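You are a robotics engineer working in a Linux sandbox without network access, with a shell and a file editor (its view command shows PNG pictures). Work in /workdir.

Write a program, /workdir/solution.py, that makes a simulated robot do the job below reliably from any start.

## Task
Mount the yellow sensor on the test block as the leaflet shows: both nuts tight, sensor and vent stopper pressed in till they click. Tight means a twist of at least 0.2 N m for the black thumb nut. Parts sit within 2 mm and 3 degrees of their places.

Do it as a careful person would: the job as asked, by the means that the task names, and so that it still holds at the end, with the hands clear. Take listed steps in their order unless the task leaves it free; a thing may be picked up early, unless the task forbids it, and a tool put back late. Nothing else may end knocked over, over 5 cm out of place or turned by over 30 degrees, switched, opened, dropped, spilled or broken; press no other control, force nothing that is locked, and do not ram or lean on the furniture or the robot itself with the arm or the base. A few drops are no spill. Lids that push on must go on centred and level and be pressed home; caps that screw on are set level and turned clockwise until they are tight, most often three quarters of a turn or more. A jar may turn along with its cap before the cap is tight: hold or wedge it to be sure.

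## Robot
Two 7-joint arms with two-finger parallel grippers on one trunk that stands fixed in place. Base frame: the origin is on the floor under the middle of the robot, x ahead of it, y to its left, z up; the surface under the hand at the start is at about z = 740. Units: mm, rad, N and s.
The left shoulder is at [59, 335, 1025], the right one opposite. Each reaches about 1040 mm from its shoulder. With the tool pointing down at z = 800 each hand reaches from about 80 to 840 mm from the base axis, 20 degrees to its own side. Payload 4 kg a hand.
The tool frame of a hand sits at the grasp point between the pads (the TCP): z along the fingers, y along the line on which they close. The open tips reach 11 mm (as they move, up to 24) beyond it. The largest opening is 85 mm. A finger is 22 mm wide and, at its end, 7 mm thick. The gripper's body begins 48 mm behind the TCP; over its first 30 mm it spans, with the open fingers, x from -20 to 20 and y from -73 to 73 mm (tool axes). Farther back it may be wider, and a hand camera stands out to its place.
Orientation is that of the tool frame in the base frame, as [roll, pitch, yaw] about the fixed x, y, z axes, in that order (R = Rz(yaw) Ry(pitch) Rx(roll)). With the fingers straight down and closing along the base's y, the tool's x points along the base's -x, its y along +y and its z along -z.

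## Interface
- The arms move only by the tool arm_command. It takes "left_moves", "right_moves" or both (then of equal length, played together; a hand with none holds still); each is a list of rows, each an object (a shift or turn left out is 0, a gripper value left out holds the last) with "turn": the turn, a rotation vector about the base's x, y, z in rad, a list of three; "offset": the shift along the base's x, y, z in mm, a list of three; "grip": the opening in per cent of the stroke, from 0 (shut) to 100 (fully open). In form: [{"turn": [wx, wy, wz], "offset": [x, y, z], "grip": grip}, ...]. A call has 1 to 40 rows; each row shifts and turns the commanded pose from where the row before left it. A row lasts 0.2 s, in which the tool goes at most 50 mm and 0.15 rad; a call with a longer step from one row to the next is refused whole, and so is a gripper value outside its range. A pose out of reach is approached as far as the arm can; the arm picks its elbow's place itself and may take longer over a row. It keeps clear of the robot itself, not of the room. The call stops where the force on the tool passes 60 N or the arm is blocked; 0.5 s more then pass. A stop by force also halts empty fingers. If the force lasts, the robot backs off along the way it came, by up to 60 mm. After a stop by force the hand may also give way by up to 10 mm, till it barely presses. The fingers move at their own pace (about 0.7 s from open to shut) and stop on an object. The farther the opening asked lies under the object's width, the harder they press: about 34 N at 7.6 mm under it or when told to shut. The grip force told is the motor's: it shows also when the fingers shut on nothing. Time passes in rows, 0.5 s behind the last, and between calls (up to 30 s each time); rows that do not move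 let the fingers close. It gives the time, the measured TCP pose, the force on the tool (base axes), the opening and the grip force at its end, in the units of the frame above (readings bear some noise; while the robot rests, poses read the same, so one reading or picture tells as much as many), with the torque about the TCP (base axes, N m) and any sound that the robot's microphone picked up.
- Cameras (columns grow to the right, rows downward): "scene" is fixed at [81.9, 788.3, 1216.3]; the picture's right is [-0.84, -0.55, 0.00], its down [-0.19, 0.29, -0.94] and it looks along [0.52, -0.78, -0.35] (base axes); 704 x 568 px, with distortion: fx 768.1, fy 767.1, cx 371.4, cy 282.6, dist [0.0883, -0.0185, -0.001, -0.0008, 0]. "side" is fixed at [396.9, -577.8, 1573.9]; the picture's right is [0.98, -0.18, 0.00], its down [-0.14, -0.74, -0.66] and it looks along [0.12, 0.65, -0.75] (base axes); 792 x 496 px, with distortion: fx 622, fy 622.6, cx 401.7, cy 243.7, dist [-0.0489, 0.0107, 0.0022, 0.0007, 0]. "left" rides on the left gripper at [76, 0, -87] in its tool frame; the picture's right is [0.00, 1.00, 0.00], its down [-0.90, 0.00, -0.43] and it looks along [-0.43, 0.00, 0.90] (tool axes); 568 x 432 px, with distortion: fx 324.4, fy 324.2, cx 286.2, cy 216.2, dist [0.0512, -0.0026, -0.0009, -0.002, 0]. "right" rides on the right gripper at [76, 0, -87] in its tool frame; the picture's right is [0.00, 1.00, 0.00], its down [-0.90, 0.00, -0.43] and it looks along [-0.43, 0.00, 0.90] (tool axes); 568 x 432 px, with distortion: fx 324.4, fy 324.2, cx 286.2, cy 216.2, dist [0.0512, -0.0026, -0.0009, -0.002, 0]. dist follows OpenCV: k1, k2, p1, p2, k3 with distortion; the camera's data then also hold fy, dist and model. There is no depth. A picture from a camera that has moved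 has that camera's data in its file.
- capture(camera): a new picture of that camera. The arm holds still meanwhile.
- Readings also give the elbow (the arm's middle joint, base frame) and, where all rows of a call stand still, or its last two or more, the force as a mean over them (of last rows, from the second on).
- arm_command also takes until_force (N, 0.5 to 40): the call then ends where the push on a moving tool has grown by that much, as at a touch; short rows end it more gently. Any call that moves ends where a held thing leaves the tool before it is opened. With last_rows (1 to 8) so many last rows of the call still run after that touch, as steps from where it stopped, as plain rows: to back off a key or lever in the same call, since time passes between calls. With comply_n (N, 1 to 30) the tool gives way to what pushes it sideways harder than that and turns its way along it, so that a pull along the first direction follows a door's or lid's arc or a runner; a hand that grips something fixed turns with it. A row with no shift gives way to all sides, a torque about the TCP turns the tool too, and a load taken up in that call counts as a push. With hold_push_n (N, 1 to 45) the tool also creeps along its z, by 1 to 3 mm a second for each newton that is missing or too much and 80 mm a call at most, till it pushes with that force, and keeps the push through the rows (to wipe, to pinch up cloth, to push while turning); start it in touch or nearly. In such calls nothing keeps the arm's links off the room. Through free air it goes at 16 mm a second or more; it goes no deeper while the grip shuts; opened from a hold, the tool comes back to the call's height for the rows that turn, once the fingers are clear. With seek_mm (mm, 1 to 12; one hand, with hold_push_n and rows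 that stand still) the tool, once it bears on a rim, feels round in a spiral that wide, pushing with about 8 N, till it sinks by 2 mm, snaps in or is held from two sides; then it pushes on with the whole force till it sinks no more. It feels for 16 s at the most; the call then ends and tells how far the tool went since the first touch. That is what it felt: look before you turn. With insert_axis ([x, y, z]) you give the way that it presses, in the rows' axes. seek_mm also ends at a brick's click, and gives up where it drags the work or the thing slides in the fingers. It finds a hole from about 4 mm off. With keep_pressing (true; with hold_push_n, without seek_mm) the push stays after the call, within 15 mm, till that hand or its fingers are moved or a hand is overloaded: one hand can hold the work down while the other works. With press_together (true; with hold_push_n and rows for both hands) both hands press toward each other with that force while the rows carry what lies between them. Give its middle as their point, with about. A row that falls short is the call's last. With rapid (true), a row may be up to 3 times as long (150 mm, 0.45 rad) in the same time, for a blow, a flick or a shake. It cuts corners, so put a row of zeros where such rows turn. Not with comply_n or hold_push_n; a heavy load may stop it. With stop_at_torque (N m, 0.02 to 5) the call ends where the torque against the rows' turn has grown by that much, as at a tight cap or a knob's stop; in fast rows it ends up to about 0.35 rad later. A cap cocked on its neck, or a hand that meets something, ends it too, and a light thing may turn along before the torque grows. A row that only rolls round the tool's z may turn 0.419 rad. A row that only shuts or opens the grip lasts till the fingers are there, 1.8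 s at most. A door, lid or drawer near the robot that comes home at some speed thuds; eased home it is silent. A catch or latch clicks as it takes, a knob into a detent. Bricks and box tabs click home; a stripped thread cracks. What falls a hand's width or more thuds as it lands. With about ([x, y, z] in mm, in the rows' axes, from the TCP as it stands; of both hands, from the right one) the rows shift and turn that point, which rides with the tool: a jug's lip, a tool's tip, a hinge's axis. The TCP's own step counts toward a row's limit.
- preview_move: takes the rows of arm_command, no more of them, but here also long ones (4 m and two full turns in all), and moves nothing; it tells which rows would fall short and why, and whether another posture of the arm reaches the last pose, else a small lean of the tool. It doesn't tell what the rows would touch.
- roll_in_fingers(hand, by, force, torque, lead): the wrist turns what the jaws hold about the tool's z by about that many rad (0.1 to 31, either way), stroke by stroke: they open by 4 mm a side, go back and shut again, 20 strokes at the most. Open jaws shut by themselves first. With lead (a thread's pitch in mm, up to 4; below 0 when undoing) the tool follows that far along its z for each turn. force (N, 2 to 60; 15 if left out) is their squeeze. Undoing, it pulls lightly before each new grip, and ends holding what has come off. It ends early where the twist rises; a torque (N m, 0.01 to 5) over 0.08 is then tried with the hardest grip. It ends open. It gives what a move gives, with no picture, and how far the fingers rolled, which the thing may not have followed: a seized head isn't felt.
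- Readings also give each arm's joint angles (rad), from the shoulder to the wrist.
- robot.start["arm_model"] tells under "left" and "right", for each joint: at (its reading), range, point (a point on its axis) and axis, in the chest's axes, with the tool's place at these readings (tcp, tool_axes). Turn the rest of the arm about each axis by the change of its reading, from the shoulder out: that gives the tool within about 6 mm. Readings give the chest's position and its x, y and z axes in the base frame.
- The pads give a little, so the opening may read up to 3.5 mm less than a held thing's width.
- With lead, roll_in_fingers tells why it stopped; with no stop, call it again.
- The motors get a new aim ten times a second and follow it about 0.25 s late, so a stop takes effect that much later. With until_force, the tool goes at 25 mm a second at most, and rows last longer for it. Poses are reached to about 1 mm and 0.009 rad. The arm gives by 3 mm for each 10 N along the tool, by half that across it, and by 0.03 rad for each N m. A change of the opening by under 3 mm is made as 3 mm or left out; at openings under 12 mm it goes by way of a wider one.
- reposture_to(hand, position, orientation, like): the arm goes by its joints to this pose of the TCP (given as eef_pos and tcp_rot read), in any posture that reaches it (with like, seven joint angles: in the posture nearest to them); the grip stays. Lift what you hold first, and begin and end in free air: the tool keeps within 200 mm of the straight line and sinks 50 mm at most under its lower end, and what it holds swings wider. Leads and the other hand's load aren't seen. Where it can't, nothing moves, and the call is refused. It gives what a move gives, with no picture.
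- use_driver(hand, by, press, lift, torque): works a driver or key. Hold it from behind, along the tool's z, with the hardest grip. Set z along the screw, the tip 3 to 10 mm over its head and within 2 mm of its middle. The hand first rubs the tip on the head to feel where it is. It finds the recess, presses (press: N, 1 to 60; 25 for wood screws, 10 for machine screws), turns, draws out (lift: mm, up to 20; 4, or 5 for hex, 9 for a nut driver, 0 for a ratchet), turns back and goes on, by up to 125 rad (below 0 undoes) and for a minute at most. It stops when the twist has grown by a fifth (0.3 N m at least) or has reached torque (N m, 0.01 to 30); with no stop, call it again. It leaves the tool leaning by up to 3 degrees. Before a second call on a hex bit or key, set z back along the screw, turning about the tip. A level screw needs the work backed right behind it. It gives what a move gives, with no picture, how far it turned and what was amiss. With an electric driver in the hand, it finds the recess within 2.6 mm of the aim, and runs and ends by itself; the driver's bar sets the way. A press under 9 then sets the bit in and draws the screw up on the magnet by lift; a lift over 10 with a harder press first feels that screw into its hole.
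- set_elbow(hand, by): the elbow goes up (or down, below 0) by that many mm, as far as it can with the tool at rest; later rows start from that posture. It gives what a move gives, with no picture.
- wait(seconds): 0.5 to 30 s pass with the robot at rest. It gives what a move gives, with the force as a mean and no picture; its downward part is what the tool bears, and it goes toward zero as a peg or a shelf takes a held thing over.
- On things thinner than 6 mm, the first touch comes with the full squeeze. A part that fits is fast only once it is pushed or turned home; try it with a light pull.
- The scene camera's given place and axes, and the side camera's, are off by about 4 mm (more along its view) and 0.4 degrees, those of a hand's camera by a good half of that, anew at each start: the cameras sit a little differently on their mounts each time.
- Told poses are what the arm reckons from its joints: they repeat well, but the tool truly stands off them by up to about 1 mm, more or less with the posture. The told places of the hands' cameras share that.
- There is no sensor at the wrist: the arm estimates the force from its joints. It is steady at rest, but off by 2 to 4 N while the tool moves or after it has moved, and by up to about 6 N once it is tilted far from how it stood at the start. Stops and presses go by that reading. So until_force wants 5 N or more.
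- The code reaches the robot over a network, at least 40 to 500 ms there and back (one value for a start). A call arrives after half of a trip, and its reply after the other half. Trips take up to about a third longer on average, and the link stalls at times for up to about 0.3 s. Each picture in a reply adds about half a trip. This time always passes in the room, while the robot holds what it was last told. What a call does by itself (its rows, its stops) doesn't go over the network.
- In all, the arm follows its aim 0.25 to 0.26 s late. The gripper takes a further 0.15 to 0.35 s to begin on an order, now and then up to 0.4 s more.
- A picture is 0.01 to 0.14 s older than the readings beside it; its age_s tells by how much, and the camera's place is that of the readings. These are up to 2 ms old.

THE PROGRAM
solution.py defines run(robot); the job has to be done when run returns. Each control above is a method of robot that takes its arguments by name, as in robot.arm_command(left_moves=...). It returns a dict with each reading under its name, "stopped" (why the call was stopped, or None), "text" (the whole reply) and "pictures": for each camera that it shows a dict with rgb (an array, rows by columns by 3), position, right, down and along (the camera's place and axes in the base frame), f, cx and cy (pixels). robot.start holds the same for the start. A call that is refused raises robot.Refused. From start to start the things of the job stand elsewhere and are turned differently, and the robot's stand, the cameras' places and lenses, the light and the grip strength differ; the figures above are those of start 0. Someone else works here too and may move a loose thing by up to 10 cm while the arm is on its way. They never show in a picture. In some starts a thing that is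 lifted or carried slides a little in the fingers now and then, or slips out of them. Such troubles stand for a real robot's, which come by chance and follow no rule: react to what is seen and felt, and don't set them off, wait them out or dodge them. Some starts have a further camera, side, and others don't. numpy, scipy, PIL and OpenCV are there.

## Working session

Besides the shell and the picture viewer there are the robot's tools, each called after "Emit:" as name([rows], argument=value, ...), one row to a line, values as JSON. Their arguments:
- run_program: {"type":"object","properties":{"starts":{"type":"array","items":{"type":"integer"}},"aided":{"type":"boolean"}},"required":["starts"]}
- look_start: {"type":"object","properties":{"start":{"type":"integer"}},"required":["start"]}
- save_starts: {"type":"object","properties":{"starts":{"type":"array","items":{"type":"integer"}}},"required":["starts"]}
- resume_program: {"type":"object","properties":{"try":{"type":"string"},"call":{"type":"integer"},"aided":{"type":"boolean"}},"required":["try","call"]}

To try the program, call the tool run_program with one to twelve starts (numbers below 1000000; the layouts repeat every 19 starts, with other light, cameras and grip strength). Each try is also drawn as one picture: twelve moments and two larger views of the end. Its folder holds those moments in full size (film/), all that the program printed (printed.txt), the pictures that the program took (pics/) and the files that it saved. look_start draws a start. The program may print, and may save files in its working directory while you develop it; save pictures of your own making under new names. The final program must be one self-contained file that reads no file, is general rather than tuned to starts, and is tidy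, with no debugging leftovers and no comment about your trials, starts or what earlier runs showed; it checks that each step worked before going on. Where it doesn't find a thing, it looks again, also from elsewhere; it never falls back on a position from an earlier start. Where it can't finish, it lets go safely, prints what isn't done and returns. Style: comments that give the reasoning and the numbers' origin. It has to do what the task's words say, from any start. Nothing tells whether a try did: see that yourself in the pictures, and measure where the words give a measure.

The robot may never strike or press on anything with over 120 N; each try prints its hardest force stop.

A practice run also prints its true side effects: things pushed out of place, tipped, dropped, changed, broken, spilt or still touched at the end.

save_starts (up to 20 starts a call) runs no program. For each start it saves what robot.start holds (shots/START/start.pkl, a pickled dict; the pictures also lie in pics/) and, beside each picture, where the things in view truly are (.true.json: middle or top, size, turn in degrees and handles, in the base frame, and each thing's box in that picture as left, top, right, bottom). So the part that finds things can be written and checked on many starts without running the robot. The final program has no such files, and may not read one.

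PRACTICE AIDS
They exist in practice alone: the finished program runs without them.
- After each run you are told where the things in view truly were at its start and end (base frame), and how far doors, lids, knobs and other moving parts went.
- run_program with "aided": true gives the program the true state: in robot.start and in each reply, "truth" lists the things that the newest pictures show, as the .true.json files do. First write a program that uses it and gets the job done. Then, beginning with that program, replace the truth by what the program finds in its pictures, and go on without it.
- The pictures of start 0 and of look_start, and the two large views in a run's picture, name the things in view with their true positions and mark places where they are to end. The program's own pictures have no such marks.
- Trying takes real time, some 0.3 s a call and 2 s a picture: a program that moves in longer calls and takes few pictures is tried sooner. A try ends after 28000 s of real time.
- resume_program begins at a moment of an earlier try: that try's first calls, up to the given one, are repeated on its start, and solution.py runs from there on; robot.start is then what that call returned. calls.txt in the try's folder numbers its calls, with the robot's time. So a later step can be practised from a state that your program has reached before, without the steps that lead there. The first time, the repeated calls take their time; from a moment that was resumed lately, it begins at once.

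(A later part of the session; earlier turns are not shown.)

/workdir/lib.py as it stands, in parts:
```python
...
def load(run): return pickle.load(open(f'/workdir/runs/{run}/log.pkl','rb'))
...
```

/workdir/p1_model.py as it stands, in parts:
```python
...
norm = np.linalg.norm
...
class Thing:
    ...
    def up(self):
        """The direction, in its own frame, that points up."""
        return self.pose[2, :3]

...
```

```bash
cd /workdir && cat > t_elbow.py <<'E'
# elbow swivel and wrist margins in logged runs
import pickle,sys,glob,numpy as np
from scipy.spatial.transform import Rotation as R
np.set_printoptions(suppress=True,precision=2,linewidth=200)
rows=[]
for d in sorted(glob.glob('runs/0[23][0-9]_start*')):
    if not d.split('/')[1][:3] in ('027','028','029','030','032','036','039'): continue
    L=pickle.load(open(d+'/log.pkl','rb'))
    for n,(name,k,r) in enumerate(L):
        if name!='arm_command': continue
        s='left' if 'left_moves' in k else 'right'
        M=R.from_euler('xyz',r[s+'_tcp_rot']).as_matrix(); sh=np.array([59,335 if s=='left' else -335,1025]); w=np.array(r[s+'_eef_pos'])-310*M[:,2]; e=np.array(r[s+'_elbow'])-sh
        u=(w-sh)/np.linalg.norm(w-sh); up=np.array([0,0,1.])-u*u[2]; up/=np.linalg.norm(up); sw=np.arctan2(np.cross(u,up)@e,up@e)*(1 if s=='left' else -1)
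        j=r[s+'_joint angles']; rows.append((int(d[5:8]),int(d.split('start')[1]),n,s=='left',np.degrees(np.arccos(-M[2,2])),np.degrees(sw),j[4],j[5],j[6],*w))
A=np.array(rows); np.save('v/elbow.npy',A)
for lo,hi in ((0,5),(5,25),(25,45),(45,90)):
    B=A[(A[:,4]>=lo)&(A[:,4]<hi)]; print(lo,hi,len(B),'swivel',np.percentile(B[:,5],[0,5,50,95,100]),'|j5|',np.percentile(abs(B[:,6]),[50,95,100]),'j6',np.percentile(B[:,7],[0,2,10,50]))
B=A[A[:,4]>45]; seen=set()
for b in B[np.argsort(B[:,7])]:
    if (b[0],b[1]) not in seen and len(seen)<14: seen.add((b[0],b[1])); print(b)
E
python3 t_elbow.py
```

```text
0 5 5542 swivel [-53.34 -21.23   6.34  44.14  61.91] |j5| [0.27 0.83 1.14] j6 [0.47 0.65 0.85 1.17]
5 25 567 swivel [-70.6  -21.61   8.16  38.45  62.27] |j5| [0.34 0.84 1.1 ] j6 [0.46 0.59 0.64 1.01]
25 45 598 swivel [-54.78 -19.59  12.06  41.43  73.85] |j5| [0.54 1.14 3.08] j6 [-0.38  0.32  0.58  1.11]
45 90 475 swivel [-71.65 -63.96  35.17  84.91  95.03] |j5| [0.3  0.95 3.05] j6 [-0.49  0.12  0.74  1.16]
[  39.     33.    352.      1.     49.59   27.92   -3.     -0.49   -3.02  365.71  -44.78 1271.05]
[  32.     19.    318.      0.     60.28  -52.86   -0.57    0.12    1.81  556.68 -142.3  1002.51]
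[  30.     30.    212.      1.     59.93  -62.11    0.04    0.57    1.57  578.95  311.78 1003.12]
[  32.     22.    242.      0.     57.55  -18.41   -1.14    0.7     2.25  576.51 -135.93 1042.85]
[  27.      8.    213.      1.     60.39   59.77    0.      0.71   -1.59  302.22 -235.18  948.37]
[  36.     27.    413.      1.     60.39   67.4    -0.19    0.72   -1.47  302.42 -234.66  948.17]
[  27.      5.    239.      0.     59.87  -67.8     0.18    0.74    1.58  629.19 -347.43  952.09]
[  29.     17.    293.      1.     60.39   47.2     0.33    0.74   -1.81  429.95 -155.69  949.07]
[  39.     36.    392.      1.     60.1    48.31    0.29    0.74   -1.78  431.19 -157.03  952.02]
[  29.      3.    195.      0.     63.18  -69.65    0.14    0.79    1.59  642.54 -152.71  986.17]
[  28.     14.    197.      1.     59.99   84.08   -0.6     0.81   -1.21  303.97 -234.51  962.05]
[ 30.    26.   229.     1.    60.51 -45.11  -0.37   0.88   1.83 652.03 153.13 998.72]
[ 39.    34.   156.     0.    52.1   30.44   0.45   0.89  -1.22 157.24 297.48 977.11]
[  32.     24.    325.      1.     59.99   85.07   -0.56    0.94   -1.33  381.88 -205.3   952.04]
```

```bash
cd /workdir; ls; wc -l p*.py; cat /tmp/bash_jobs.1000/748e58b971c9/rc; tail -3 v/d0.txt v/d1.txt; ls obs | tail -20
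```

```text
build.py
cal0.npy
cal1.py
cal13.npy
cal2.py
cal3.py
cal4.py
collect.py
dev.py
geo.py
lib.py
mont.py
obs
off.py
old
old2
old3
ortho0.py
p1_model.py
p2_vision.py
p3_hand.py
p4_bench.py
p5_job.py
pics
replay.py
runs
shots
show_starts.py
sm.py
solution.py
start0
t1.py
t2.py
t3.py
t4.py
t5.py
t_cal.py
t_cal2.py
t_cal3.py
t_cal4.py
t_det0.py
t_det0_old.py
t_dims.py
t_dims2.py
t_drop0.py
t_drop1.py
t_drop2.py
t_drop3.py
t_dump.py
t_elbow.py
t_exam.py
t_hand.py
t_moved.py
t_nut.py
t_pad.py
t_plan.py
t_plan2.py
t_ring.py
t_sits.py
t_sits2.py
tj.py
tr.py
truth_all.py
v
vis0.py
x_cal.py
x_clamp.py
x_drop.py
x_leaf.py
x_retight.py
x_rim.py
x_show.py
x_slip.py
x_survey.py
x_undo.py
  309 p1_model.py
  356 p2_vision.py
  149 p3_hand.py
  466 p4_bench.py
  345 p5_job.py
 1625 total
015_start0.pkl
015_start1.pkl
015_start2.pkl
016_start10.pkl
016_start11.pkl
016_start12.pkl
016_start3.pkl
016_start4.pkl
016_start5.pkl
016_start6.pkl
016_start7.pkl
016_start8.pkl
016_start9.pkl
search_039_start31.pkl
search_039_start32.pkl
search_039_start33.pkl
search_039_start34.pkl
sits_a.pkl
sits_b.pklcat: /tmp/bash_jobs.1000/748e58b971c9/rc: No such file or directory
tail: option used in invalid context -- 3
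```

```bash
cd /workdir; cat p1_model.py p2_vision.py
```

```text
"""Mount the yellow sensor on the test block, in the order of the leaflet.

Centring ring, adapter flange, two claw clamps, two thumb nuts, sensor, vent stopper.
Everything is found in the hand cameras' pictures: colour proposes a thing, then the edges of
its model are fitted to the picture. Units are mm, rad and N; poses are 4 x 4 matrices.
"""
import collections
import contextlib
import functools
import itertools

import cv2
import numpy as np
from scipy.spatial.transform import Rotation

# ---------------------------------------------------------------------------- geometry

TABLE = 740.0                                   # from the robot's description
UP = np.array([0.0, 0.0, 1.0])
DOWN = np.diag([-1.0, 1.0, -1.0])               # tool axes with the fingers straight down
inv = np.linalg.inv
norm = np.linalg.norm


def turn(vector):
    return Rotation.from_rotvec(vector).as_matrix()


def turn_of(matrix):
    return Rotation.from_matrix(matrix[:3, :3]).as_rotvec()


def frame(axes=np.eye(3), at=(0, 0, 0)):
    pose = np.eye(4)
    pose[:3, :3], pose[:3, 3] = axes, at
    return pose


def shifted(pose, by):
    return frame(pose[:3, :3], pose[:3, 3] + by)


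def apply(pose, points):
    return np.asarray(points) @ pose[:3, :3].T + pose[:3, 3]


def unit(vectors):
    return vectors / np.maximum(norm(vectors, axis=-1, keepdims=True), 1e-9)


def angle_between(a, b):
    return float(np.arccos(np.clip(unit(a) @ unit(b), -1, 1)))


def wrap(angle):
    return (angle + np.pi) % (2 * np.pi) - np.pi


# A wire is a table of points with a tangent and a radius each. With radius 0 it is a sharp
# edge; otherwise it is the core of a round bar, whose outline depends on the point of view.

def arc(radius, z, centre=(0, 0), span=(0, 2 * np.pi), bar=0.0, count=40):
    a = span[0] + (span[1] - span[0]) * (np.arange(count) + 0.5) / count
    return np.c_[centre[0] + radius * np.cos(a), centre[1] + radius * np.sin(a), 0 * a + z,
                 -np.sin(a), np.cos(a), 0 * a, 0 * a + bar]


def line(a, b, count, bar=0.0):
    a, b = np.array(a, float), np.array(b, float)
    steps = (np.arange(count)[:, None] + 0.5) / count
    return np.c_[a + steps * (b - a), np.tile(unit(b - a), (count, 1)), np.full(count, bar)]


def rod(radius, z0, z1, count, centre=(0, 0)):
    return np.vstack([line((*centre, z0), (*centre, z1), count, s * radius) for s in (1, -1)])


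def rectangle(hx, hy, corner):
    """The straight parts of a rounded rectangle at z = 0, a point every 5 mm."""
    x, y = hx - corner, hy - corner
    return np.vstack([line((s * hx, -y, 0), (s * hx, y, 0), int(y / 2.5)) for s in (1, -1)]
                     + [line((-x, s * hy, 0), (x, s * hy, 0), int(x / 2.5)) for s in (1, -1)])


# A solid is a function that gives the distance of points from it (negative inside).

def outside(a, b):
    """The distance from the corner where a and b, the distances beyond two faces, are both 0."""
    return np.hypot(np.maximum(a, 0), np.maximum(b, 0)) + np.minimum(np.maximum(a, b), 0)


def cylinder(radius, z0, z1, centre=(0, 0)):
    return lambda p: outside(np.hypot(p[..., 0] - centre[0], p[..., 1] - centre[1]) - radius,
                             np.abs(p[..., 2] - (z0 + z1) / 2) - (z1 - z0) / 2)


def cuboid(low, high, corner=0.0):
    """A box whose upright edges are rounded by that radius."""
    def distance(points):
        x, y, z = np.moveaxis(np.abs(points - np.add(low, high) / 2) - np.subtract(high, low) / 2, -1, 0)
        return outside(outside(x + corner, y + corner) - corner, z)
    return distance


def union(*solids):
    return lambda p: np.minimum.reduce([solid(p) for solid in solids])


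def without(solid, hollow):
    return lambda p: np.maximum(solid(p), -hollow(p))


# ---------------------------------------------------------------------------- the things

Way = collections.namedtuple('Way', 'axes handlings')


class Shape:
    """A kind of thing. All sizes were measured by fitting these models to close pictures.

    wires, solid  its edges and its body, in its own frame
    colour        the colour class (see View.classify) of the patch by which it is spotted
    middle        the middle of that patch, which is also the pivot of its pose
    patch, halo   half sizes (or radii from..to) of the patch and of the bare table round it
    ways          how it can rest: its roll and pitch in degrees, and how often it then has to be
                  picked up and put down to get it the first way, in which the parts are laid out
    symmetric     turning it about its z changes nothing
    """

    def __init__(self, name, wires, solid, colour=None, middle=(0, 0, 0), patch=None, halo=None,
                 ways=((0, 0, 0),), symmetric=True):
        self.name, self.wires, self.solid = name, np.vstack(wires), solid
        self.colour, self.middle, self.patch, self.halo = colour, np.array(middle, float), patch, halo
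        self.ways = [Way(turn(np.radians([roll, pitch, 0])), handlings) for roll, pitch, handlings in ways]
        self.symmetric, self.lying = symmetric, ways[0][1] == 90

    def cloud(self):
        """Points just under its surface, 3 mm apart."""
        low, high = self.wires[:, :3].min(0) - 42, self.wires[:, :3].max(0) + 42
        grid = np.mgrid[low[0]:high[0]:3, low[1]:high[1]:3, low[2]:high[2]:3].reshape(3, -1).T
        return grid[np.abs(self.solid(grid) + 1.4) < 1.6]

    def depth(self, up):
        """How far it reaches under its origin when that direction of its own frame is up."""
        bars = np.abs(self.wires[:, 6]) * norm(np.cross(self.wires[:, 3:6], up), axis=1)
        return HEIGHTS.get(self) or (bars - self.wires[:, :3] @ up).max()

    def yaws(self, way, count):
        """So many yaws round the circle, or just one if they all look alike."""
        return np.arange(1 if self.symmetric and abs(way.axes[2, 2]) > 0.99 else count) * 2 * np.pi / count

    def resting(self, xy, yaw, level, way=None):
        """The thing at rest on that level, with its middle over xy."""
        axes = turn(yaw * UP) @ (way or self.ways[0]).axes
        origin = xy[:2] - (axes @ self.middle)[:2]
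        return Thing(self, frame(axes, [*origin, level + self.depth(axes[2])]))


class Thing:
    def __init__(self, shape, pose, support=1.0):
        self.shape, self.pose, self.support = shape, pose, support

    @property
    def middle(self):
        return apply(self.pose, self.shape.middle)

    @property
    def cloud(self):
        return apply(self.pose, self.shape.cloud)

    @property
    def up(self):
        """The direction, in its own frame, that points up."""
        return self.pose[2, :3]

    @property
    def bottom(self):
        return self.pose[2, 3] - self.shape.depth(self.up)

    @property
    def way(self):
        """The way of resting that it comes nearest to."""
        return max(self.shape.ways, key=lambda way: way.axes[2] @ self.up)

    def distance(self, points):
        return self.shape.solid(apply(inv(self.pose), points))

    def near(self, things, gap):
        """Those of the other things that come within about that gap of its middle."""
        return [thing for thing in things if thing is not self and thing.distance(self.middle) < gap]


# The block's frame lies in the middle of its top face, with y from the vent to the port.
PORT, VENT, STUDS = (0, 15), (0, -77), ((0, 57), (0, -27))
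BLOCK = Shape(
    'test block',
    [rectangle(42, 105, 7), arc(21, 0, PORT), arc(5.2, 0, VENT, count=20)]
    + [rod(3, 3, 26, 8, stud) for stud in STUDS]
    + [arc(3, 29.2, stud, count=10) for stud in STUDS],
    union(without(cuboid((-42, -105, -34), (42, 105, 0)),
                  union(cylinder(20.5, -6, 9, PORT), cylinder(4.5, -14, 9, VENT))),
          cuboid((-52, -130, -34), (52, 130, -26)),                                   # foot plate
          cuboid((42, -9, -34), (72, 9, -6)), cuboid((70, -17, -34), (82, 17, 0)),    # pipe, cap
          *[cylinder(3, 0, 29.2, stud) for stud in STUDS]),
    'grey', patch=(38, 100), halo=(75, 155), symmetric=False)
STAND = Shape(
    'sensor stand', [rectangle(25, 55, 1), arc(7, 0, (0, 28), count=20), arc(5, 0, (0, -32), count=16)],
    cuboid((-25, -55, -22), (25, 55, 0)),
    'grey', patch=(21, 51), halo=(40, 70), symmetric=False)
HEIGHTS = {BLOCK: 34.0, STAND: 22.0}            # their wires follow the top face only
# Ring, flange, clamp and nut have their origin at the foot, under the middle of their hole.
RING = Shape(
    'centring ring',
    [arc(22.25, 5, bar=s * 2.85, count=60) for s in (1, -1)]
    + [arc(radius, z) for radius, z in ((17.35, 0), (17.35, 10), (19.9, 0.8), (19.9, 9.2))],
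    union(lambda p: np.hypot(np.hypot(p[..., 0], p[..., 1]) - 22.25, p[..., 2] - 5) - 2.75,
          without(cylinder(19.4, 0.8, 9.2), cylinder(17.8, -9, 19))),
    'grey', (0, 0, 7), (18, 24), (29, 35))
FLANGE = Shape(
    'adapter flange',
    [arc(27.5, 6, count=70), arc(27.5, 0, count=50), arc(20.3, 0),
     arc(11.1, 30, count=30), arc(7.3, 30, count=20), rod(11.6, 13, 28, 6)],
    without(union(cylinder(27.4, 0, 6), cylinder(11.1, 5, 29.8)), cylinder(6.5, 12, 39)),
    'grey', (0, 0, 6), (13, 25), (33, 39),
    ((0, 0, 0), (0, 35, 0.5), (0, 124, 1), (0, 180, 2)))    # let go at 35 degrees, it rights itself
CLAMP = Shape(                                  # x points to its hollow end, which faces the flange
    'claw clamp',
    [wire for z in (0, 18.2) for wire in (line((-11, -10.5, z), (-11, 10.5, z), 12), arc(3.45, z, count=18))]
    + [arc(radius, z, (42.55, 0), (np.pi - half, np.pi + half), count=12)
       for radius, z, half in ((22, 18.2, 0.35), (22, 10.5, 0.35), (28.45, 0, 0.5))]
    + [wire for s in (1, -1) for wire in (
        *[line((-6.5, s * 15, z), (18, s * 15, z), 12) for z in (0, 18.2)],
        *[arc(4.2, z, (-6.8, s * 10.8), (s * np.pi / 2, s * np.pi), count=3) for z in (0, 18.2)],
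        *[arc(4.2, z, (18.7, s * 10.8), (0, s * 1.5), count=4) for z in (10.5, 18.2)],
        rod(4.2, 1, 17, 8, (-6.8, s * 10.8)), rod(4.2, 11.5, 17, 3, (18.7, s * 10.8)),
        line((18.3, s * 15, 1), (18.3, s * 15, 9.5), 5))],
    without(cuboid((-11, -15, 0), (22.9, 15, 18.2), 4.2),
            union(cylinder(22, -9, 29, (42.55, 0)), cylinder(28.45, -9, 10.5, (42.55, 0)))),
    'red', (5, 0, 12), (0, 12), (28, 34),
    ((0, 0, 0), (0, -90, 1), (0, 65, 1), (0, 180, 2), (90, 0, 2), (-90, 0, 2)), symmetric=False)
NUT = Shape(
    'thumb nut',
    [arc(12.6, 15.9), arc(3.3, 15.9, count=16), arc(12.6, 5.1, count=32), rod(13.1, 6, 15, 5),
     arc(6.9, 0, count=24), arc(3.7, 0, count=14), rod(6.9, 1, 4, 2)],
    union(cylinder(12.5, 5.3, 15.8), cylinder(6.8, 0, 6)),
    'grey', (0, 0, 12), (0, 10), (19, 25), ((0, 0, 0), (0, 42, 1), (0, 90, 1), (0, 180, 2)))
# Sensor and stopper have their origin at the shoulder; the stem points along -z.
SENSOR = Shape(
    'yellow sensor',
    [rod(16.05, 2, 53, 18), arc(15.9, 0), arc(16.2, 15.85), arc(16.2, 42.05), arc(15.2, 55.55),
     rod(6, -12, -1, 6), arc(5, -16, count=14), rod(6.3, 57, 63, 3), arc(6.3, 63.8, count=14)],
    union(cylinder(15.9, 0, 54.6), cylinder(5, -16, 0), cylinder(6.3, 0, 63.7)),
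    'yellow', (0, 0, 29), (0, 10), (26, 44), ((0, 90, 0), (0, 0, 1)))
STOPPER = Shape(
    'vent stopper',
    [rod(9, 1, 13, 10), arc(9, 0, count=30), arc(8, 15.9, count=30), rod(3.95, -9, -1, 7),
     arc(3, -12.1, count=14)],
    union(cylinder(8.9, 0, 14.7), cylinder(3.2, -11.8, 0)),
    'green', (0, 0, 8), (0, 6), (17, 23), ((0, 90, 0), (0, 0, 1), (0, 180, 1)))

# ---------------------------------------------------------------------------- the gripper

# The hand camera in the tool frame, as the pictures' own data give it.
CAMERA_MOUNT = frame([[0, -0.9028, -0.4301], [1, 0, 0], [0, -0.4301, 0.9028]], [75.7, 0, -87.7])
FULL_OPENING = 85.0


def tip_length(opening):
    """How far the tips reach beyond the TCP before they bear: 10.2 when open (their give of
    about 0.8 taken off), and more as they swing forward on their 57 mm links."""
    return 10.2 + np.sqrt(57.15 ** 2 - (opening / 2 - 5.2) ** 2) - 43.3


def finger_boxes(opening):
    """Pad, its backing and the links of both fingers, as (low, high) corners in the tool frame."""
    y, tip = opening / 2, tip_length(opening)
    boxes = [((-11, y, tip - 38), (11, y + 7, tip)), ((-10, y + 7, tip - 44), (10, y + 14, tip - 6)),
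             ((-16, y, tip - 60), (16, y + 34, tip - 41)), ((-20, y, tip - 90), (20, 75, tip - 55))]
    return boxes + [((x0, -y1, z0), (x1, -y0, z1)) for (x0, y0, z0), (x1, y1, z1) in boxes]


# Palm, camera, the box opposite to it, the wrist's own camera housing, and the wrist.
HAND_BOXES = [((-20, -40, -100), (20, 40, -47)), ((60, -16, -118), (100, 16, -81)),
              ((-56, -20, -122), (-30, 20, -82)), ((30, -50, -175), (82, 50, -135)),
              ((-42, -42, -310), (42, 42, -100))]


def box_points(low, high, spacing):
    """Points on the faces of a box."""
    axes = [np.linspace(a, b, int(np.ceil((b - a) / spacing)) + 1) for a, b in zip(low, high)]
    points = np.stack(np.meshgrid(*axes, indexing='ij'), -1).reshape(-1, 3)
    return points[(np.isclose(points, low) | np.isclose(points, high)).any(1)]


def finger_points(opening):
    return np.vstack([box_points(*box, 7 if k % 4 < 2 else 14)
                      for k, box in enumerate(finger_boxes(opening))])


HAND_POINTS = np.vstack([box_points(*box, 25) for box in HAND_BOXES])
# The edges of the open pads in the hand's own picture (the mean over many camera mounts).
OPEN_PADS = Shape(
    'open pads',
    [line(a * np.array([1, s, 1]), b * np.array([1, s, 1]), count) for s in (1, -1) for a, b, count in (
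        ((11, 44.5, 7), (11, 48, 7), 8), ((8, 42.35, 9.8), (-7, 42.35, 9.8), 10),
        ((-11, 42.65, 7), (-11, 42.65, -20), 12), ((11, 49.15, 5), (11, 49.2, -25), 12),
        ((11, 44.1, 5), (11, 44.1, -25), 12), ((11, 44.6, -27), (11, 48.3, -27), 8))],
    None)


# ---------------------------------------------------------------------------- pictures

def sample(image, pixels):
    pixels = pixels.astype(np.float32)
    return cv2.remap(image, pixels[..., 0], pixels[..., 1], cv2.INTER_LINEAR)


class View:
    """One picture of a hand camera. Its pose is steadier than the arm's readings (0.15 mm
    against 0.6 mm), so the tool's pose at that moment is taken from it, too."""

    def __init__(self, picture, opening, mount_error):
        self.lens = [picture[key] for key in ('f', 'fy', 'cx', 'cy', 'dist')]
        axes = np.array([picture['right'], picture['down'], picture['along']]).T
        self.told = frame(turn(turn_of(axes)), picture['position'])
        self.tool = self.told @ inv(CAMERA_MOUNT)
        self.camera = self.told @ mount_error
        self.rgb = picture['rgb'].astype(np.float32)
        smooth = cv2.GaussianBlur(self.rgb, (0, 0), 0.7)
        self.slope = [cv2.Sobel(smooth, -1, dx, 1 - dx, scale=1 / 8) for dx in (1, 0)]
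        self.clear = np.zeros(self.rgb.shape[:2], np.uint8)      # where no finger is in the way
< truncated lines 333-397 >
...ows(points) & (thing.distance(rays).min(1) > -0.25)
        for other in others:
            seen &= other.distance(rays).min(1) > 1
        return wires[seen]

    def normals(self, wires, pose):
        points, tangents = self.outline(wires, pose)
        pixels = self.project(points)
        along = unit(self.project(points + 0.1 * tangents) - pixels)
        return pixels, along, along[:, ::-1] * [-1, 1]

    def edges(self):
        """For 8 directions, how much like an edge (0 to 255) it looks within a pixel of each place."""
        slopes = [norm(self.slope[0] * np.float32(np.cos(a)) + self.slope[1] * np.float32(np.sin(a)), axis=2)
                  for a in np.arange(8) * np.pi / 8]
        return np.array([cv2.dilate((255 * slope / (slope + 8)).astype(np.uint8), None) for slope in slopes])

    def evidence(self, thing, spans, shares, others):
        """What `edges` says of each visible wire point (rows), shifted by shares of spans (columns)."""
        wires = self.visible_wires(thing, others)
        points, _ = self.outline(wires, thing.pose)
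        pixels, _, normal = self.normals(wires, thing.pose)
        rates = np.stack([self.project(points + span / 2) - self.project(points - span / 2) for span in spans], -1)
        places = ((pixels[..., None] + 0.5).astype(np.float32) + rates.astype(np.float32) @ shares.T).astype(np.int32)
        direction = np.round(np.arctan2(normal[:, 1:], normal[:, :1]) * 8 / np.pi).astype(np.int32) % 8
        _, height, width = self.edges.shape
        return self.edges.take((direction * height + places[:, 1].clip(0, height - 1)) * width
                               + places[:, 0].clip(0, width - 1))

    def find_edges(self, wires, pose, reach):
        """For each wire point the nearest strong edge across it: place, normal and weight."""
        pixels, along, normal = self.normals(wires, pose)
        offsets = np.arange(-reach, reach + 0.01, 0.25)
        across = pixels[:, None] + normal[:, None] * offsets[:, None]
        slope = sum(sample(self.slope[axis], across + k * along[:, None]) * normal[:, None, axis:axis + 1]
                    for axis in (0, 1) for k in (-1, 0, 1))
        slope = cv2.GaussianBlur(norm(slope, axis=2) / 5.2, (7, 1), 1.5)
        peaks = np.zeros(slope.shape)
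        peaks[:, 1:-1] = (slope[:, 1:-1] >= slope[:, :-2]) & (slope[:, 1:-1] > slope[:, 2:])
        merit = peaks * slope * np.exp(-0.5 * (offsets / (0.6 * reach)) ** 2)
        best = np.clip(merit.argmax(1), 1, len(offsets) - 2)
        a, b, c = (slope[np.arange(len(best)), best + k] for k in (-1, 0, 1))
        offset = offsets[best] + 0.25 * np.clip(0.5 * (a - c) / np.minimum(a - 2 * b + c, -1e-6), -1, 1)
        strength = b * (merit.max(1) > 0)       # grain alone gives about 0.5
        return pixels + normal * offset[:, None], normal, strength ** 2 / (strength ** 2 + 2.0 ** 2)


# ---------------------------------------------------------------------------- fitting

def solve(scene, spread, reaches):
    """Fit unknowns so that model edges fall on picture edges (robust Gauss-Newton).

    scene(x) lists (view, camera pose, thing, things that may hide it); spread is how far each
    unknown may be from 0; reaches are the search widths of the rounds, in pixels.
    Returns x and the support: the share of the visible edges that the pictures confirm.
    """
    spread = np.array(spread, float)
    z = np.zeros(len(spread))
    for reach in reaches:
        found = []
        for k, (view, camera, thing, others) in enumerate(scene(z * spread)):
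            view.camera = camera
            wires = view.visible_wires(thing, others)
            if len(wires) >= 8:
                found.append((k, wires, *view.find_edges(wires, thing.pose, reach)))
        if not found:
            return z * spread, 0.0

        def misses(trial):
            rows, gaps = scene(trial * spread), []
            for k, wires, pixels, normal, _ in found:
                view, camera, thing, _ = rows[k]
                points, _ = view.outline(wires, thing.pose, camera)
                gaps.append(((view.project(points, camera) - pixels) * normal).sum(1))
            return np.concatenate(gaps)

        trust = np.concatenate([row[4] for row in found])
        miss = misses(z)
        slopes = np.array([(misses(z + 1e-3 * e) - miss) / 1e-3 for e in np.eye(len(z))]).T
        step = np.zeros(len(z))
        for _ in range(8):
            weight = trust / (1 + ((miss + slopes @ step) / max(0.5, reach / 5)) ** 2)
            step = -np.linalg.solve(slopes.T @ (slopes * weight[:, None]) + np.eye(len(z)),
                                    slopes.T @ (weight * miss) + z)
        z = z + step
    return z * spread, float(np.mean(trust * np.exp(-0.5 * (misses(z) / 0.8) ** 2)))


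def nudged(thing, x, axes=np.eye(3)):
    """The thing shifted by x[:3] and turned about its middle by x[3:], along the given axes."""
    rotation = turn(axes @ x[3:6]) @ thing.pose[:3, :3]
    return Thing(thing.shape, frame(rotation, thing.middle + axes @ x[:3] - rotation @ thing.shape.middle))


def fit(views, thing, spread, axes=np.eye(3), others=(), reaches=(4, 3, 2, 2)):
    x, support = solve(lambda x: [(view, view.camera, nudged(thing, x, axes), others) for view in views],
                       spread, reaches)
    return Thing(thing.shape, nudged(thing, x, axes).pose, support)


def best_of(things):
    return max(things, key=lambda thing: thing.support)


def sweep(views, guesses, spans, others=()):
    """Slide each guess to and fro by the spans (vectors), in steps of two pixels, to where it
    matches best. Returns them with the best first."""
    middle = guesses[0].middle
    moves = [max(norm(view.project(middle + span) - view.project(middle)) for view in views) for span in spans]
    shares = np.array(list(itertools.product(*[np.linspace(-1, 1, 2 * int(min(move, 40) / 2) + 3) for move in moves])),
                      np.float32)
    ranked = []
    for guess in guesses:
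        evidence = np.vstack([view.evidence(guess, spans, shares, others) for view in views])
        merit = evidence.sum(0) / (255 * (len(evidence) + 10))  # a few points alone prove little
        ranked.append(Thing(guess.shape, shifted(guess.pose, shares[merit.argmax()] @ spans), merit.max()))
    return sorted(ranked, key=lambda thing: -thing.support)


# ---------------------------------------------------------------------------- finding things

# The stretch of bench that the arms can work on, as a map with 2 mm cells.
CELL = 2.0
MAP = np.stack(np.meshgrid(np.arange(260, 1040, CELL), np.arange(-620, 620, CELL), indexing='ij'), -1)
# True things get a support of 0.6 to 0.95; a model laid on something else stays under 0.5.
SURE = 0.55


def map_at(height):
    return np.dstack([MAP, np.broadcast_to(height, MAP.shape[:2])])


def from_above(view, masks, height):
    """Masks of the picture drawn onto the map at that height (one for all cells, or one for each)."""
    pixels = view.project(map_at(height))
    return [sample(mask.astype(np.float32), pixels) for mask in masks]


def stencils(shape, yaw):
    """Weights that average over the shape's patch and over its halo."""
    half = int((np.hypot(*shape.halo) if shape in HEIGHTS else shape.halo[1]) / CELL)
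    x, y = np.mgrid[-half:half + 1, -half:half + 1] * CELL
    if shape in HEIGHTS:
        u, v = np.abs(x * np.cos(yaw) + y * np.sin(yaw)), np.abs(y * np.cos(yaw) - x * np.sin(yaw))
        masks = [(u < shape.patch[0]) & (v < shape.patch[1]),
                 np.abs(np.maximum(u - shape.halo[0], v - shape.halo[1]) + 4) < 4]
    else:
        masks = [(np.hypot(x, y) >= low) & (np.hypot(x, y) <= high) for low, high in (shape.patch, shape.halo)]
    return [(mask / mask.sum()).astype(np.float32) for mask in masks]


def spot(view, shape, table, known):
    """Places (x, y, yaw) where the shape's colour lies with bare table round it, best first."""
    open_to_view = (view.clear > 0) & ~view.cover(known)
    colour, bare, shown = from_above(
        view, (view.colours[shape.colour] & open_to_view, view.colours['table'] & open_to_view, open_to_view),
        shape.resting(np.zeros(2), 0, table).middle[2])
    yaws = np.arange(0, np.pi, np.pi / 16) if shape in HEIGHTS else [0.0]
    merits = []
    for yaw in yaws:
        patch, halo = stencils(shape, yaw)
        filled, patch_shown, free, halo_shown = (
            cv2.filter2D(image, -1, kernel, borderType=cv2.BORDER_CONSTANT)
            for image, kernel in ((colour, patch), (shown, patch), (bare, halo), (shown, halo)))
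        filled, free = filled / np.maximum(patch_shown, 0.8), free / np.maximum(halo_shown, 0.45)
        merits.append(np.where((filled > 0.55) & (free > 0.55), filled + free, 0))
    merit, places = np.max(merits, 0), []
    while merit.max() > 0 and len(places) < (2 if shape in HEIGHTS else 5):
        cell = np.unravel_index(merit.argmax(), merit.shape)
        gap = norm(MAP - MAP[cell], axis=-1)
        places.append((*MAP[(merit > merit[cell] - 0.02) & (gap < 15)].mean(0),
                       yaws[np.argmax([m[cell] for m in merits])]))
        merit[gap < max(shape.patch[1], 22)] = 0
    return places


def settle(view, guesses, span, others):
    """The best fit near any of the guesses, which keep their height and tilt. Most things look
    much the same end for end, so the best one is tried that way round, too."""
    def refined(guesses, span):
        return [fit([view], guess, [5, 5, 0.1, 0.001, 0.001, 0.2], others=others)
                for guess in sweep([view], guesses, span * np.eye(3)[:2])[:3]]

    best = best_of(refined(guesses, span))
    if best.support > 0.3 and len(best.shape.yaws(best.way, 2)) > 1:
        best = best_of([best] + refined([nudged(best, np.r_[0, 0, 0, np.pi * UP])], 3))
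    return best


def detect(view, shape, table, known):
    """All things of that shape that are laid out on the table in this picture, apart from known ones."""
    found = []
    for *place, yaw in spot(view, shape, table, known):
        yaws = yaw + np.radians(np.arange(-9, 10, 3)) if shape in HEIGHTS else shape.yaws(shape.ways[0], 36)
        guesses = [shape.resting(np.array(place), a, table) for a in yaws]
        if shape is BLOCK:                      # its foot plate is grey, too, and longer
            guesses = [Thing(shape, guess.pose @ frame(turn(end * UP), (0, along, 0)))
                       for guess in guesses for along in (0, 28, -28) for end in (0, np.pi)]
        if guesses[0].near(known + found, 6):
            continue
        best = settle(view, guesses, 14 if shape in HEIGHTS else 7, guesses[0].near(known + found, 60))
        if best.support > SURE and not best.near(known + found, 6):
            found.append(best)
    return found


def steadied(thing):
    """The thing set exactly in its way of resting, if it is within 6 degrees of that.
    A round one is first spun about its axis till its y is level, as in all its ways."""
    if thing.shape is RING and thing.up[2] < 0:             # it is the same either way up
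        thing = Thing(RING, thing.pose @ frame(DOWN, 10 * UP))
    if thing.shape.symmetric:
        thing = nudged(thing, [0, 0, 0, 0, 0, np.arctan2(-thing.up[1], -thing.up[0])], thing.pose[:3, :3])
    upward = thing.pose[:3, :3] @ thing.way.axes[2]
    return nudged(thing, np.r_[0, 0, 0, np.cross(upward, UP)]) if angle_between(upward, UP) < 0.1 else thing


def recognise(views, shape, point, table, fixed, loose):
    """A thing that lies anyhow within 15 mm of the point, from two close pictures, or None.

    It may rest in one of its ways or lean on something. The best guesses near each way are
    improved by trial, lest a look-alike (the thing upside down, say) crowd out the true pose.
    """
    things = [thing for thing in fixed if thing.distance(point) < 60]
    chance = np.random.default_rng(0)
    turns = [turn(yaw * UP) @ way.axes for way in shape.ways for yaw in shape.yaws(way, 24)]
    turns += list(Rotation.from_quat(chance.normal(size=(80 if shape.symmetric else 240, 4))).as_matrix())
    ranked = sweep(views, [steadied(Thing(shape, frame(axes, point - axes @ shape.middle))) for axes in turns],
                   15 * np.eye(3))

    def refined(guesses):
        return [fit(views, guess, [2, 2, 2, 0.1, 0.1, 0.1], others=things) for guess in guesses]

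    fits = []
    for way in shape.ways:
        pool = [guess for guess in ranked if guess.way is way][:4]
        for scatter in (0.25, 0.15, 0.08):
            turned = [nudged(guess, np.r_[0, 0, 0, chance.normal(0, scatter, 3)]) for guess in pool for _ in range(6)]
            pool = sweep(views, pool + turned, 4 * np.eye(3), things)[:4]
        best = best_of(refined(pool + [guess for guess in ranked if guess.up @ way.axes[2] > 0.999][:2]))
        fits += [best] + refined([nudged(best, [0, 0, z, 0, 0, 0]) for z in (-4, -2, 2, 4)])
    # It neither sinks into the table or a fixed thing, nor does it float.
    fits = [thing for thing in fits if thing.support > 0.5 and thing.bottom > table - 2.5
            and all(np.mean(other.distance(thing.cloud) < -1) < 0.03 for other in things)
            and min([thing.bottom - table] + [other.distance(thing.cloud).min() for other in things + loose]) < 7]
    if not fits:
        return None
    # The pose that explains the most edges wins; a wrong one gets a support of about 0.4 for nothing.
    best = max(fits, key=lambda thing: (thing.support - 0.4) * sum(len(view.visible_wires(thing, things)) for view in views))
    return Thing(shape, steadied(best).pose, best.support)


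def changes(view, before, shape, block, known):
    """Points at which the shape's colour has turned up, other than on known things, since an
    earlier picture from the same pose. The arm repeats a pose to within two pixels."""
    new, old = (np.log(cv2.GaussianBlur(picture.rgb, (0, 0), 1.0) + 4) for picture in (view, before))
    new -= np.median(new - old)
    near = np.ones((5, 5), np.uint8)
    differs = np.maximum(new - cv2.dilate(old, near), cv2.erode(old, near) - new).max(2) > 0.15
    alike = [thing for thing in known if thing.shape is shape or (shape.colour == 'grey' and thing.shape is not CLAMP)]
    fresh = (differs | before.colours['table']) & view.colours[shape.colour] & (view.clear > 0) & ~view.cover(alike)
    # A part's middle is about 10 over the table; on the block it may also lie on other parts.
    heights = np.where(block.distance(map_at(block.middle[2] - 16)) < 0, block.middle[2] + 16, block.bottom + 10)
    patches = cv2.morphologyEx((from_above(view, [fresh], heights)[0] > 0.5).astype(np.uint8),
                               cv2.MORPH_CLOSE, np.ones((3, 3), np.uint8))
    count, labels = cv2.connectedComponents(patches)
    # The smallest part, the stopper, shows about 200 mm2 of its colour.
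    return [map_at(heights)[labels == k].mean(0) for k in range(1, count) if (labels == k).sum() * CELL ** 2 > 80]
```

```bash
cd /workdir; sed -n 20,95p p2_vision.py
```

```text
        self.rgb = picture['rgb'].astype(np.float32)
        smooth = cv2.GaussianBlur(self.rgb, (0, 0), 0.7)
        self.slope = [cv2.Sobel(smooth, -1, dx, 1 - dx, scale=1 / 8) for dx in (1, 0)]
        self.clear = np.zeros(self.rgb.shape[:2], np.uint8)      # where no finger is in the way
        self.clear[4:-4, 4:-4] = 1
        for box in finger_boxes(opening):
            pixels = self.project(apply(self.tool, box_points(*box, 100)))
            hull = cv2.convexHull(np.clip(pixels, -2000, 2000).astype(np.int32))
            cv2.fillConvexPoly(self.clear, hull, 0)
        self.clear = cv2.erode(self.clear, np.ones((7, 7), np.uint8))
        self.colours = self.classify()

    def project(self, points, camera=None):
        fx, fy, cx, cy, (k1, k2, p1, p2, _) = self.lens
        local = apply(inv(self.camera if camera is None else camera), points)
        depth = np.maximum(local[..., 2], 1)
        x, y = local[..., 0] / depth, local[..., 1] / depth
        r2 = np.minimum(x * x + y * y, 2)       # the lens model holds only inside the picture
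        gain = 1 + k1 * r2 + k2 * r2 * r2
        xy, xx, yy = np.clip(x * y, -2, 2), np.minimum(x * x, 2), np.minimum(y * y, 2)
        return np.stack([fx * (x * gain + 2 * p1 * xy + p2 * (r2 + 2 * xx)) + cx,
                         fy * (y * gain + p1 * (r2 + 2 * yy) + 2 * p2 * xy) + cy], -1)

    def classify(self):
        """Colour classes from ratios of the channels, which shade and exposure leave alone.

        Greenness is about 0 on grey things, 0.06 to 0.25 on the table and over 0.33 on the
        stopper; warmth (red over blue, less the camera's cast) is over 1 on red and yellow.
        """
        log = np.log(cv2.GaussianBlur(self.rgb, (0, 0), 1.0) + 4)
        green = log[..., 1] - (log[..., 0] + log[..., 2]) / 2
        warm = log[..., 0] - log[..., 2]
        table = (green > 0.06) & (green < 0.3) & (np.abs(warm) < 0.5)
        if table.any():
            warm = warm - np.median(warm[table])
        return {'table': table, 'grey': (green <= 0.06) & (warm < 0.6),
                'red': (warm > 0.6) & (green < 0), 'yellow': (warm > 0.6) & (green > 0.1),
                'green': (green >= 0.3) & (warm < 0.4)}

    def shows(self, points):
        return sample(self.clear, self.project(points).reshape(1, -1, 2))[0] > 0

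    def cover(self, things):
        """The pixels that these things take up."""
        covered = np.zeros(self.clear.shape, np.uint8)
        for thing in things:
            columns, rows = np.round(self.project(thing.cloud)).astype(int).T
            inside = (columns >= 0) & (columns < covered.shape[1]) & (rows >= 0) & (rows < covered.shape[0])
            dots = np.zeros_like(covered)
            dots[rows[inside], columns[inside]] = 1
            size = 2 * int(3 * self.lens[0] / norm(thing.middle - self.camera[:3, 3]) + 1) + 1
            covered |= cv2.dilate(dots, np.ones((size, size), np.uint8))
        return covered > 0

    def outline(self, wires, pose, camera=None):
        """The places and tangents, in the base frame, of the edges that these wires show."""
        points, tangents = apply(pose, wires[:, :3]), wires[:, 3:6] @ pose[:3, :3].T
        eye = (self.camera if camera is None else camera)[:3, 3]
        return points + wires[:, 6:] * unit(np.cross(tangents, eye - points)), tangents

    def visible_wires(self, thing, others=()):
        """The thing's wires that neither it, the other things nor the fingers hide."""
        wires = thing.shape.wires
        if thing.shape.solid is None:
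            return wires
        points, _ = self.outline(wires, thing.pose)
        steps = np.r_[np.arange(1, 15, 1.0), np.arange(15, 90, 2.5)][:, None]
        rays = points[:, None] + unit(self.camera[:3, 3] - points)[:, None] * steps
        seen = self.shows(points) & (thing.distance(rays).min(1) > -0.25)
        for other in others:
            seen &= other.distance(rays).min(1) > 1
        return wires[seen]

    def normals(self, wires, pose):
        points, tangents = self.outline(wires, pose)
        pixels = self.project(points)
```

```bash
cd /workdir; cat p3_hand.py
```

```text
# ---------------------------------------------------------------------------- the arms

def tool_pose(at, yaw, lean=(0, 0, 0)):
    """The fingers turned from DOWN by yaw, then leant by a level rotation vector."""
    return frame(turn(lean) @ turn(yaw * UP) @ DOWN, at)


def yaw_and_lean(pose):
    lean = unit(np.cross(-UP, pose[:3, 2])) * angle_between(-UP, pose[:3, 2])
    upright = turn(-lean) @ pose[:3, :3] @ DOWN.T
    return np.arctan2(upright[1, 0], upright[0, 0]), lean


def percent(opening):
    return float(np.clip(100 * opening / FULL_OPENING, 0, 100))


class Dropped(Exception):
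    """The held thing has slipped out of the fingers."""


class Hand:
    """One arm with its gripper and camera."""

    def __init__(self, robot, side):
        self.robot, self.side = robot, side
        self.sign = 1 if side == 'left' else -1
        model = robot.start['arm_model'][side]
        shoulder, elbow, wrist = np.array(model['point'])[[1, 3, 5]]
        self.shoulder = shoulder + robot.start['chest position']
        self.links = norm(elbow - shoulder), norm(wrist - elbow), norm(model['tcp'] - wrist)
        self.roll_sign = -np.sign(np.array(model['tool_axes'])[2] @ model['axis'][6])
        self.mount_error = np.eye(4)            # of its camera, until calibrated
        self.bias = np.zeros(3)                 # of its readings against the poses of its pictures
        self.block = None                       # the block as this arm's pictures place it
        self.held = None                        # a Thing with its pose in the tool frame
        self.heard_click = False
        self.note(robot.start)

    def note(self, reply, aim=None):
        """Take in the readings. Rows add to the commanded pose, from which the arm stands off
        by up to 0.7 mm, anew after each move; so the commanded pose is tracked, not the arm's."""
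        self.pose = frame(Rotation.from_euler('xyz', reply[self.side + '_tcp_rot']).as_matrix(),
                          reply[self.side + '_eef_pos'] - self.bias)
        self.opening = reply[self.side + '_width']
        self.squeeze = reply[self.side + '_grasp_force']
        self.force = np.array(reply[self.side + '_contact_force'])
        self.joints = reply[self.side + '_joint angles']
        self.heard_click |= 'snap' in str(reply.get('heard'))
        self.aim = self.pose
        if aim is not None:
            miss, twist = (self.pose - aim)[:3, 3], turn_of(self.pose @ inv(aim))
            if norm(miss) < 2.5 and norm(twist) < 0.02:
                self.aim = frame(turn(0.25 * twist) @ aim[:3, :3], aim[:3, 3] + 0.25 * miss)
        return reply

    def posture(self, pose):
        """For the elbow up: how far the wrist is from the shoulder, its bend and its roll."""
        upper, fore, hand = self.links
        span = pose[:3, 3] - hand * pose[:3, 2] - self.shoulder
        stretch, way = norm(span), unit(span)
        along = (upper ** 2 - fore ** 2 + stretch ** 2) / (2 * stretch)
        elbow = along * way + np.sqrt(max(upper ** 2 - along ** 2, 0)) * unit(UP - way * way[2])
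        x, y, z = unit(span - elbow) @ pose[:3, :3]
        return stretch, np.arccos(z), self.roll_sign * np.arctan2(y, x)

    def strain(self, pose):
        """0 for an easy pose, 1 and more for one that is out of reach or near a singular one."""
        stretch, bend, _ = self.posture(pose)
        straight = sum(self.links[:2])
        return max((stretch - straight + 50) / 41, (430 - stretch) / 80, (0.6 - bend) / 0.3, (bend - 1.7) / 0.25, 0)

    def path(self, start, goal, step, roll):
        """Poses from start to goal, at most step mm apart. The hand turns the way round that
        keeps the last joint, now at roll, between its stops. Returns the joint's new angle, too."""
        (yaw0, lean0), (yaw1, lean1) = yaw_and_lean(start), yaw_and_lean(goal)
        ways = []
        for spin in wrap(yaw1 - yaw0) + np.array([0, 2 * np.pi, -2 * np.pi]):
            count = int(max(norm((goal - start)[:3, 3]) / step, (abs(spin) + norm(lean1 - lean0)) / 0.14)) + 1
            poses = [tool_pose((start + share * (goal - start))[:3, 3], yaw0 + share * spin, lean0 + share * (lean1 - lean0))
                     for share in np.linspace(0, 1, count + 1)]
            rolls = np.unwrap([roll] + [self.posture(pose)[2] for pose in poses])
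            ways.append((abs(rolls[-1]) + 0.08 * abs(spin), poses[1:], rolls[-1]))
        return min(ways, key=lambda way: way[0])[1:]

    def rows(self, poses):
        return [{'offset': (b - a)[:3, 3].tolist(), 'turn': turn_of(b @ inv(a)).tolist()}
                for a, b in zip([self.aim] + poses, poses)]

    def command(self, rows, aim=None, **options):
        reply = self.note(self.robot.arm_command(**{self.side + '_moves': rows}, **options), aim)
        # Holding, the fingers press with 16 N or more; they tell 0 once the thing is gone.
        if self.held and ('left the tool' in (reply['stopped'] or '') or self.squeeze < 6):
            raise Dropped
        return reply

    def move(self, *goals, step=35, grip=None, **options):
        """Straight to each goal in turn. Tells whether it got to the last one."""
        poses, roll = [], self.joints[6]
        for start, goal in zip((self.aim,) + goals, goals):
            leg, roll = self.path(start, goal, step, roll)
            poses += leg
        for first in range(0, len(poses), 40):
            some = poses[first:first + 40]
            rows = self.rows(some)
            if grip is not None:
                rows[0]['grip'] = percent(grip)
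            if self.command(rows, some[-1], **options)['stopped']:
                self.aim = self.pose
                return False
        if 2.5 < norm((self.pose - goals[-1])[:3, 3]) < 10:     # after a long way it may need to settle
            self.command([{}])
            rest = self.path(self.aim, goals[-1], step, self.joints[6])[0][:40]
            self.command(self.rows(rest), rest[-1], **options)
        return norm((self.pose - goals[-1])[:3, 3]) < 3 and norm(turn_of(self.pose @ inv(goals[-1]))) < 0.03

    def lower(self, goal, step=2):
        """Straight down to the goal or to the first touch: 8 N is twice the error of the force
        reading, and less than a push fit needs. Tells by how much it is over the goal."""
        if not self.move(goal, step=step, until_force=8):
            self.aim = shifted(goal, (self.pose - goal)[2, 3] * UP)     # the commanded pose stays on its line
        return (self.pose - goal)[2, 3]

    def rise(self, height, step=10):
        self.move(shifted(self.aim, height * UP), step=step)

    def reposture(self, goal):
        """By the joints to the goal, into the posture that this program reckons with: shoulder
        forward, elbow up. From other postures, straight moves run into the joints' stops."""
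        try:
            self.note(self.robot.reposture_to(
                hand=self.side, position=goal[:3, 3].tolist(),
                orientation=Rotation.from_matrix(goal[:3, :3]).as_euler('xyz').tolist(),
                like=[0, 0.3, 0, 1.5, 0, 1.3, float(self.posture(goal)[2])]), goal)
        except self.robot.Refused:
            self.move(goal)

    def grip(self, opening):
        return self.command([{'grip': percent(opening)}], self.aim)

    def look(self):
        """A new picture. The readings stand off its pose by up to 1 mm, much the same from one
        picture to the next; that is taken off them from now on."""
        view = View(self.robot.capture(camera=self.side)['pictures'][self.side], self.opening, self.mount_error)
        change = 0.7 * np.clip((self.pose - view.tool)[:3, 3], -1.5, 1.5)
        self.bias, self.pose, self.aim = self.bias + change, shifted(self.pose, -change), shifted(self.aim, -change)
        return view
```

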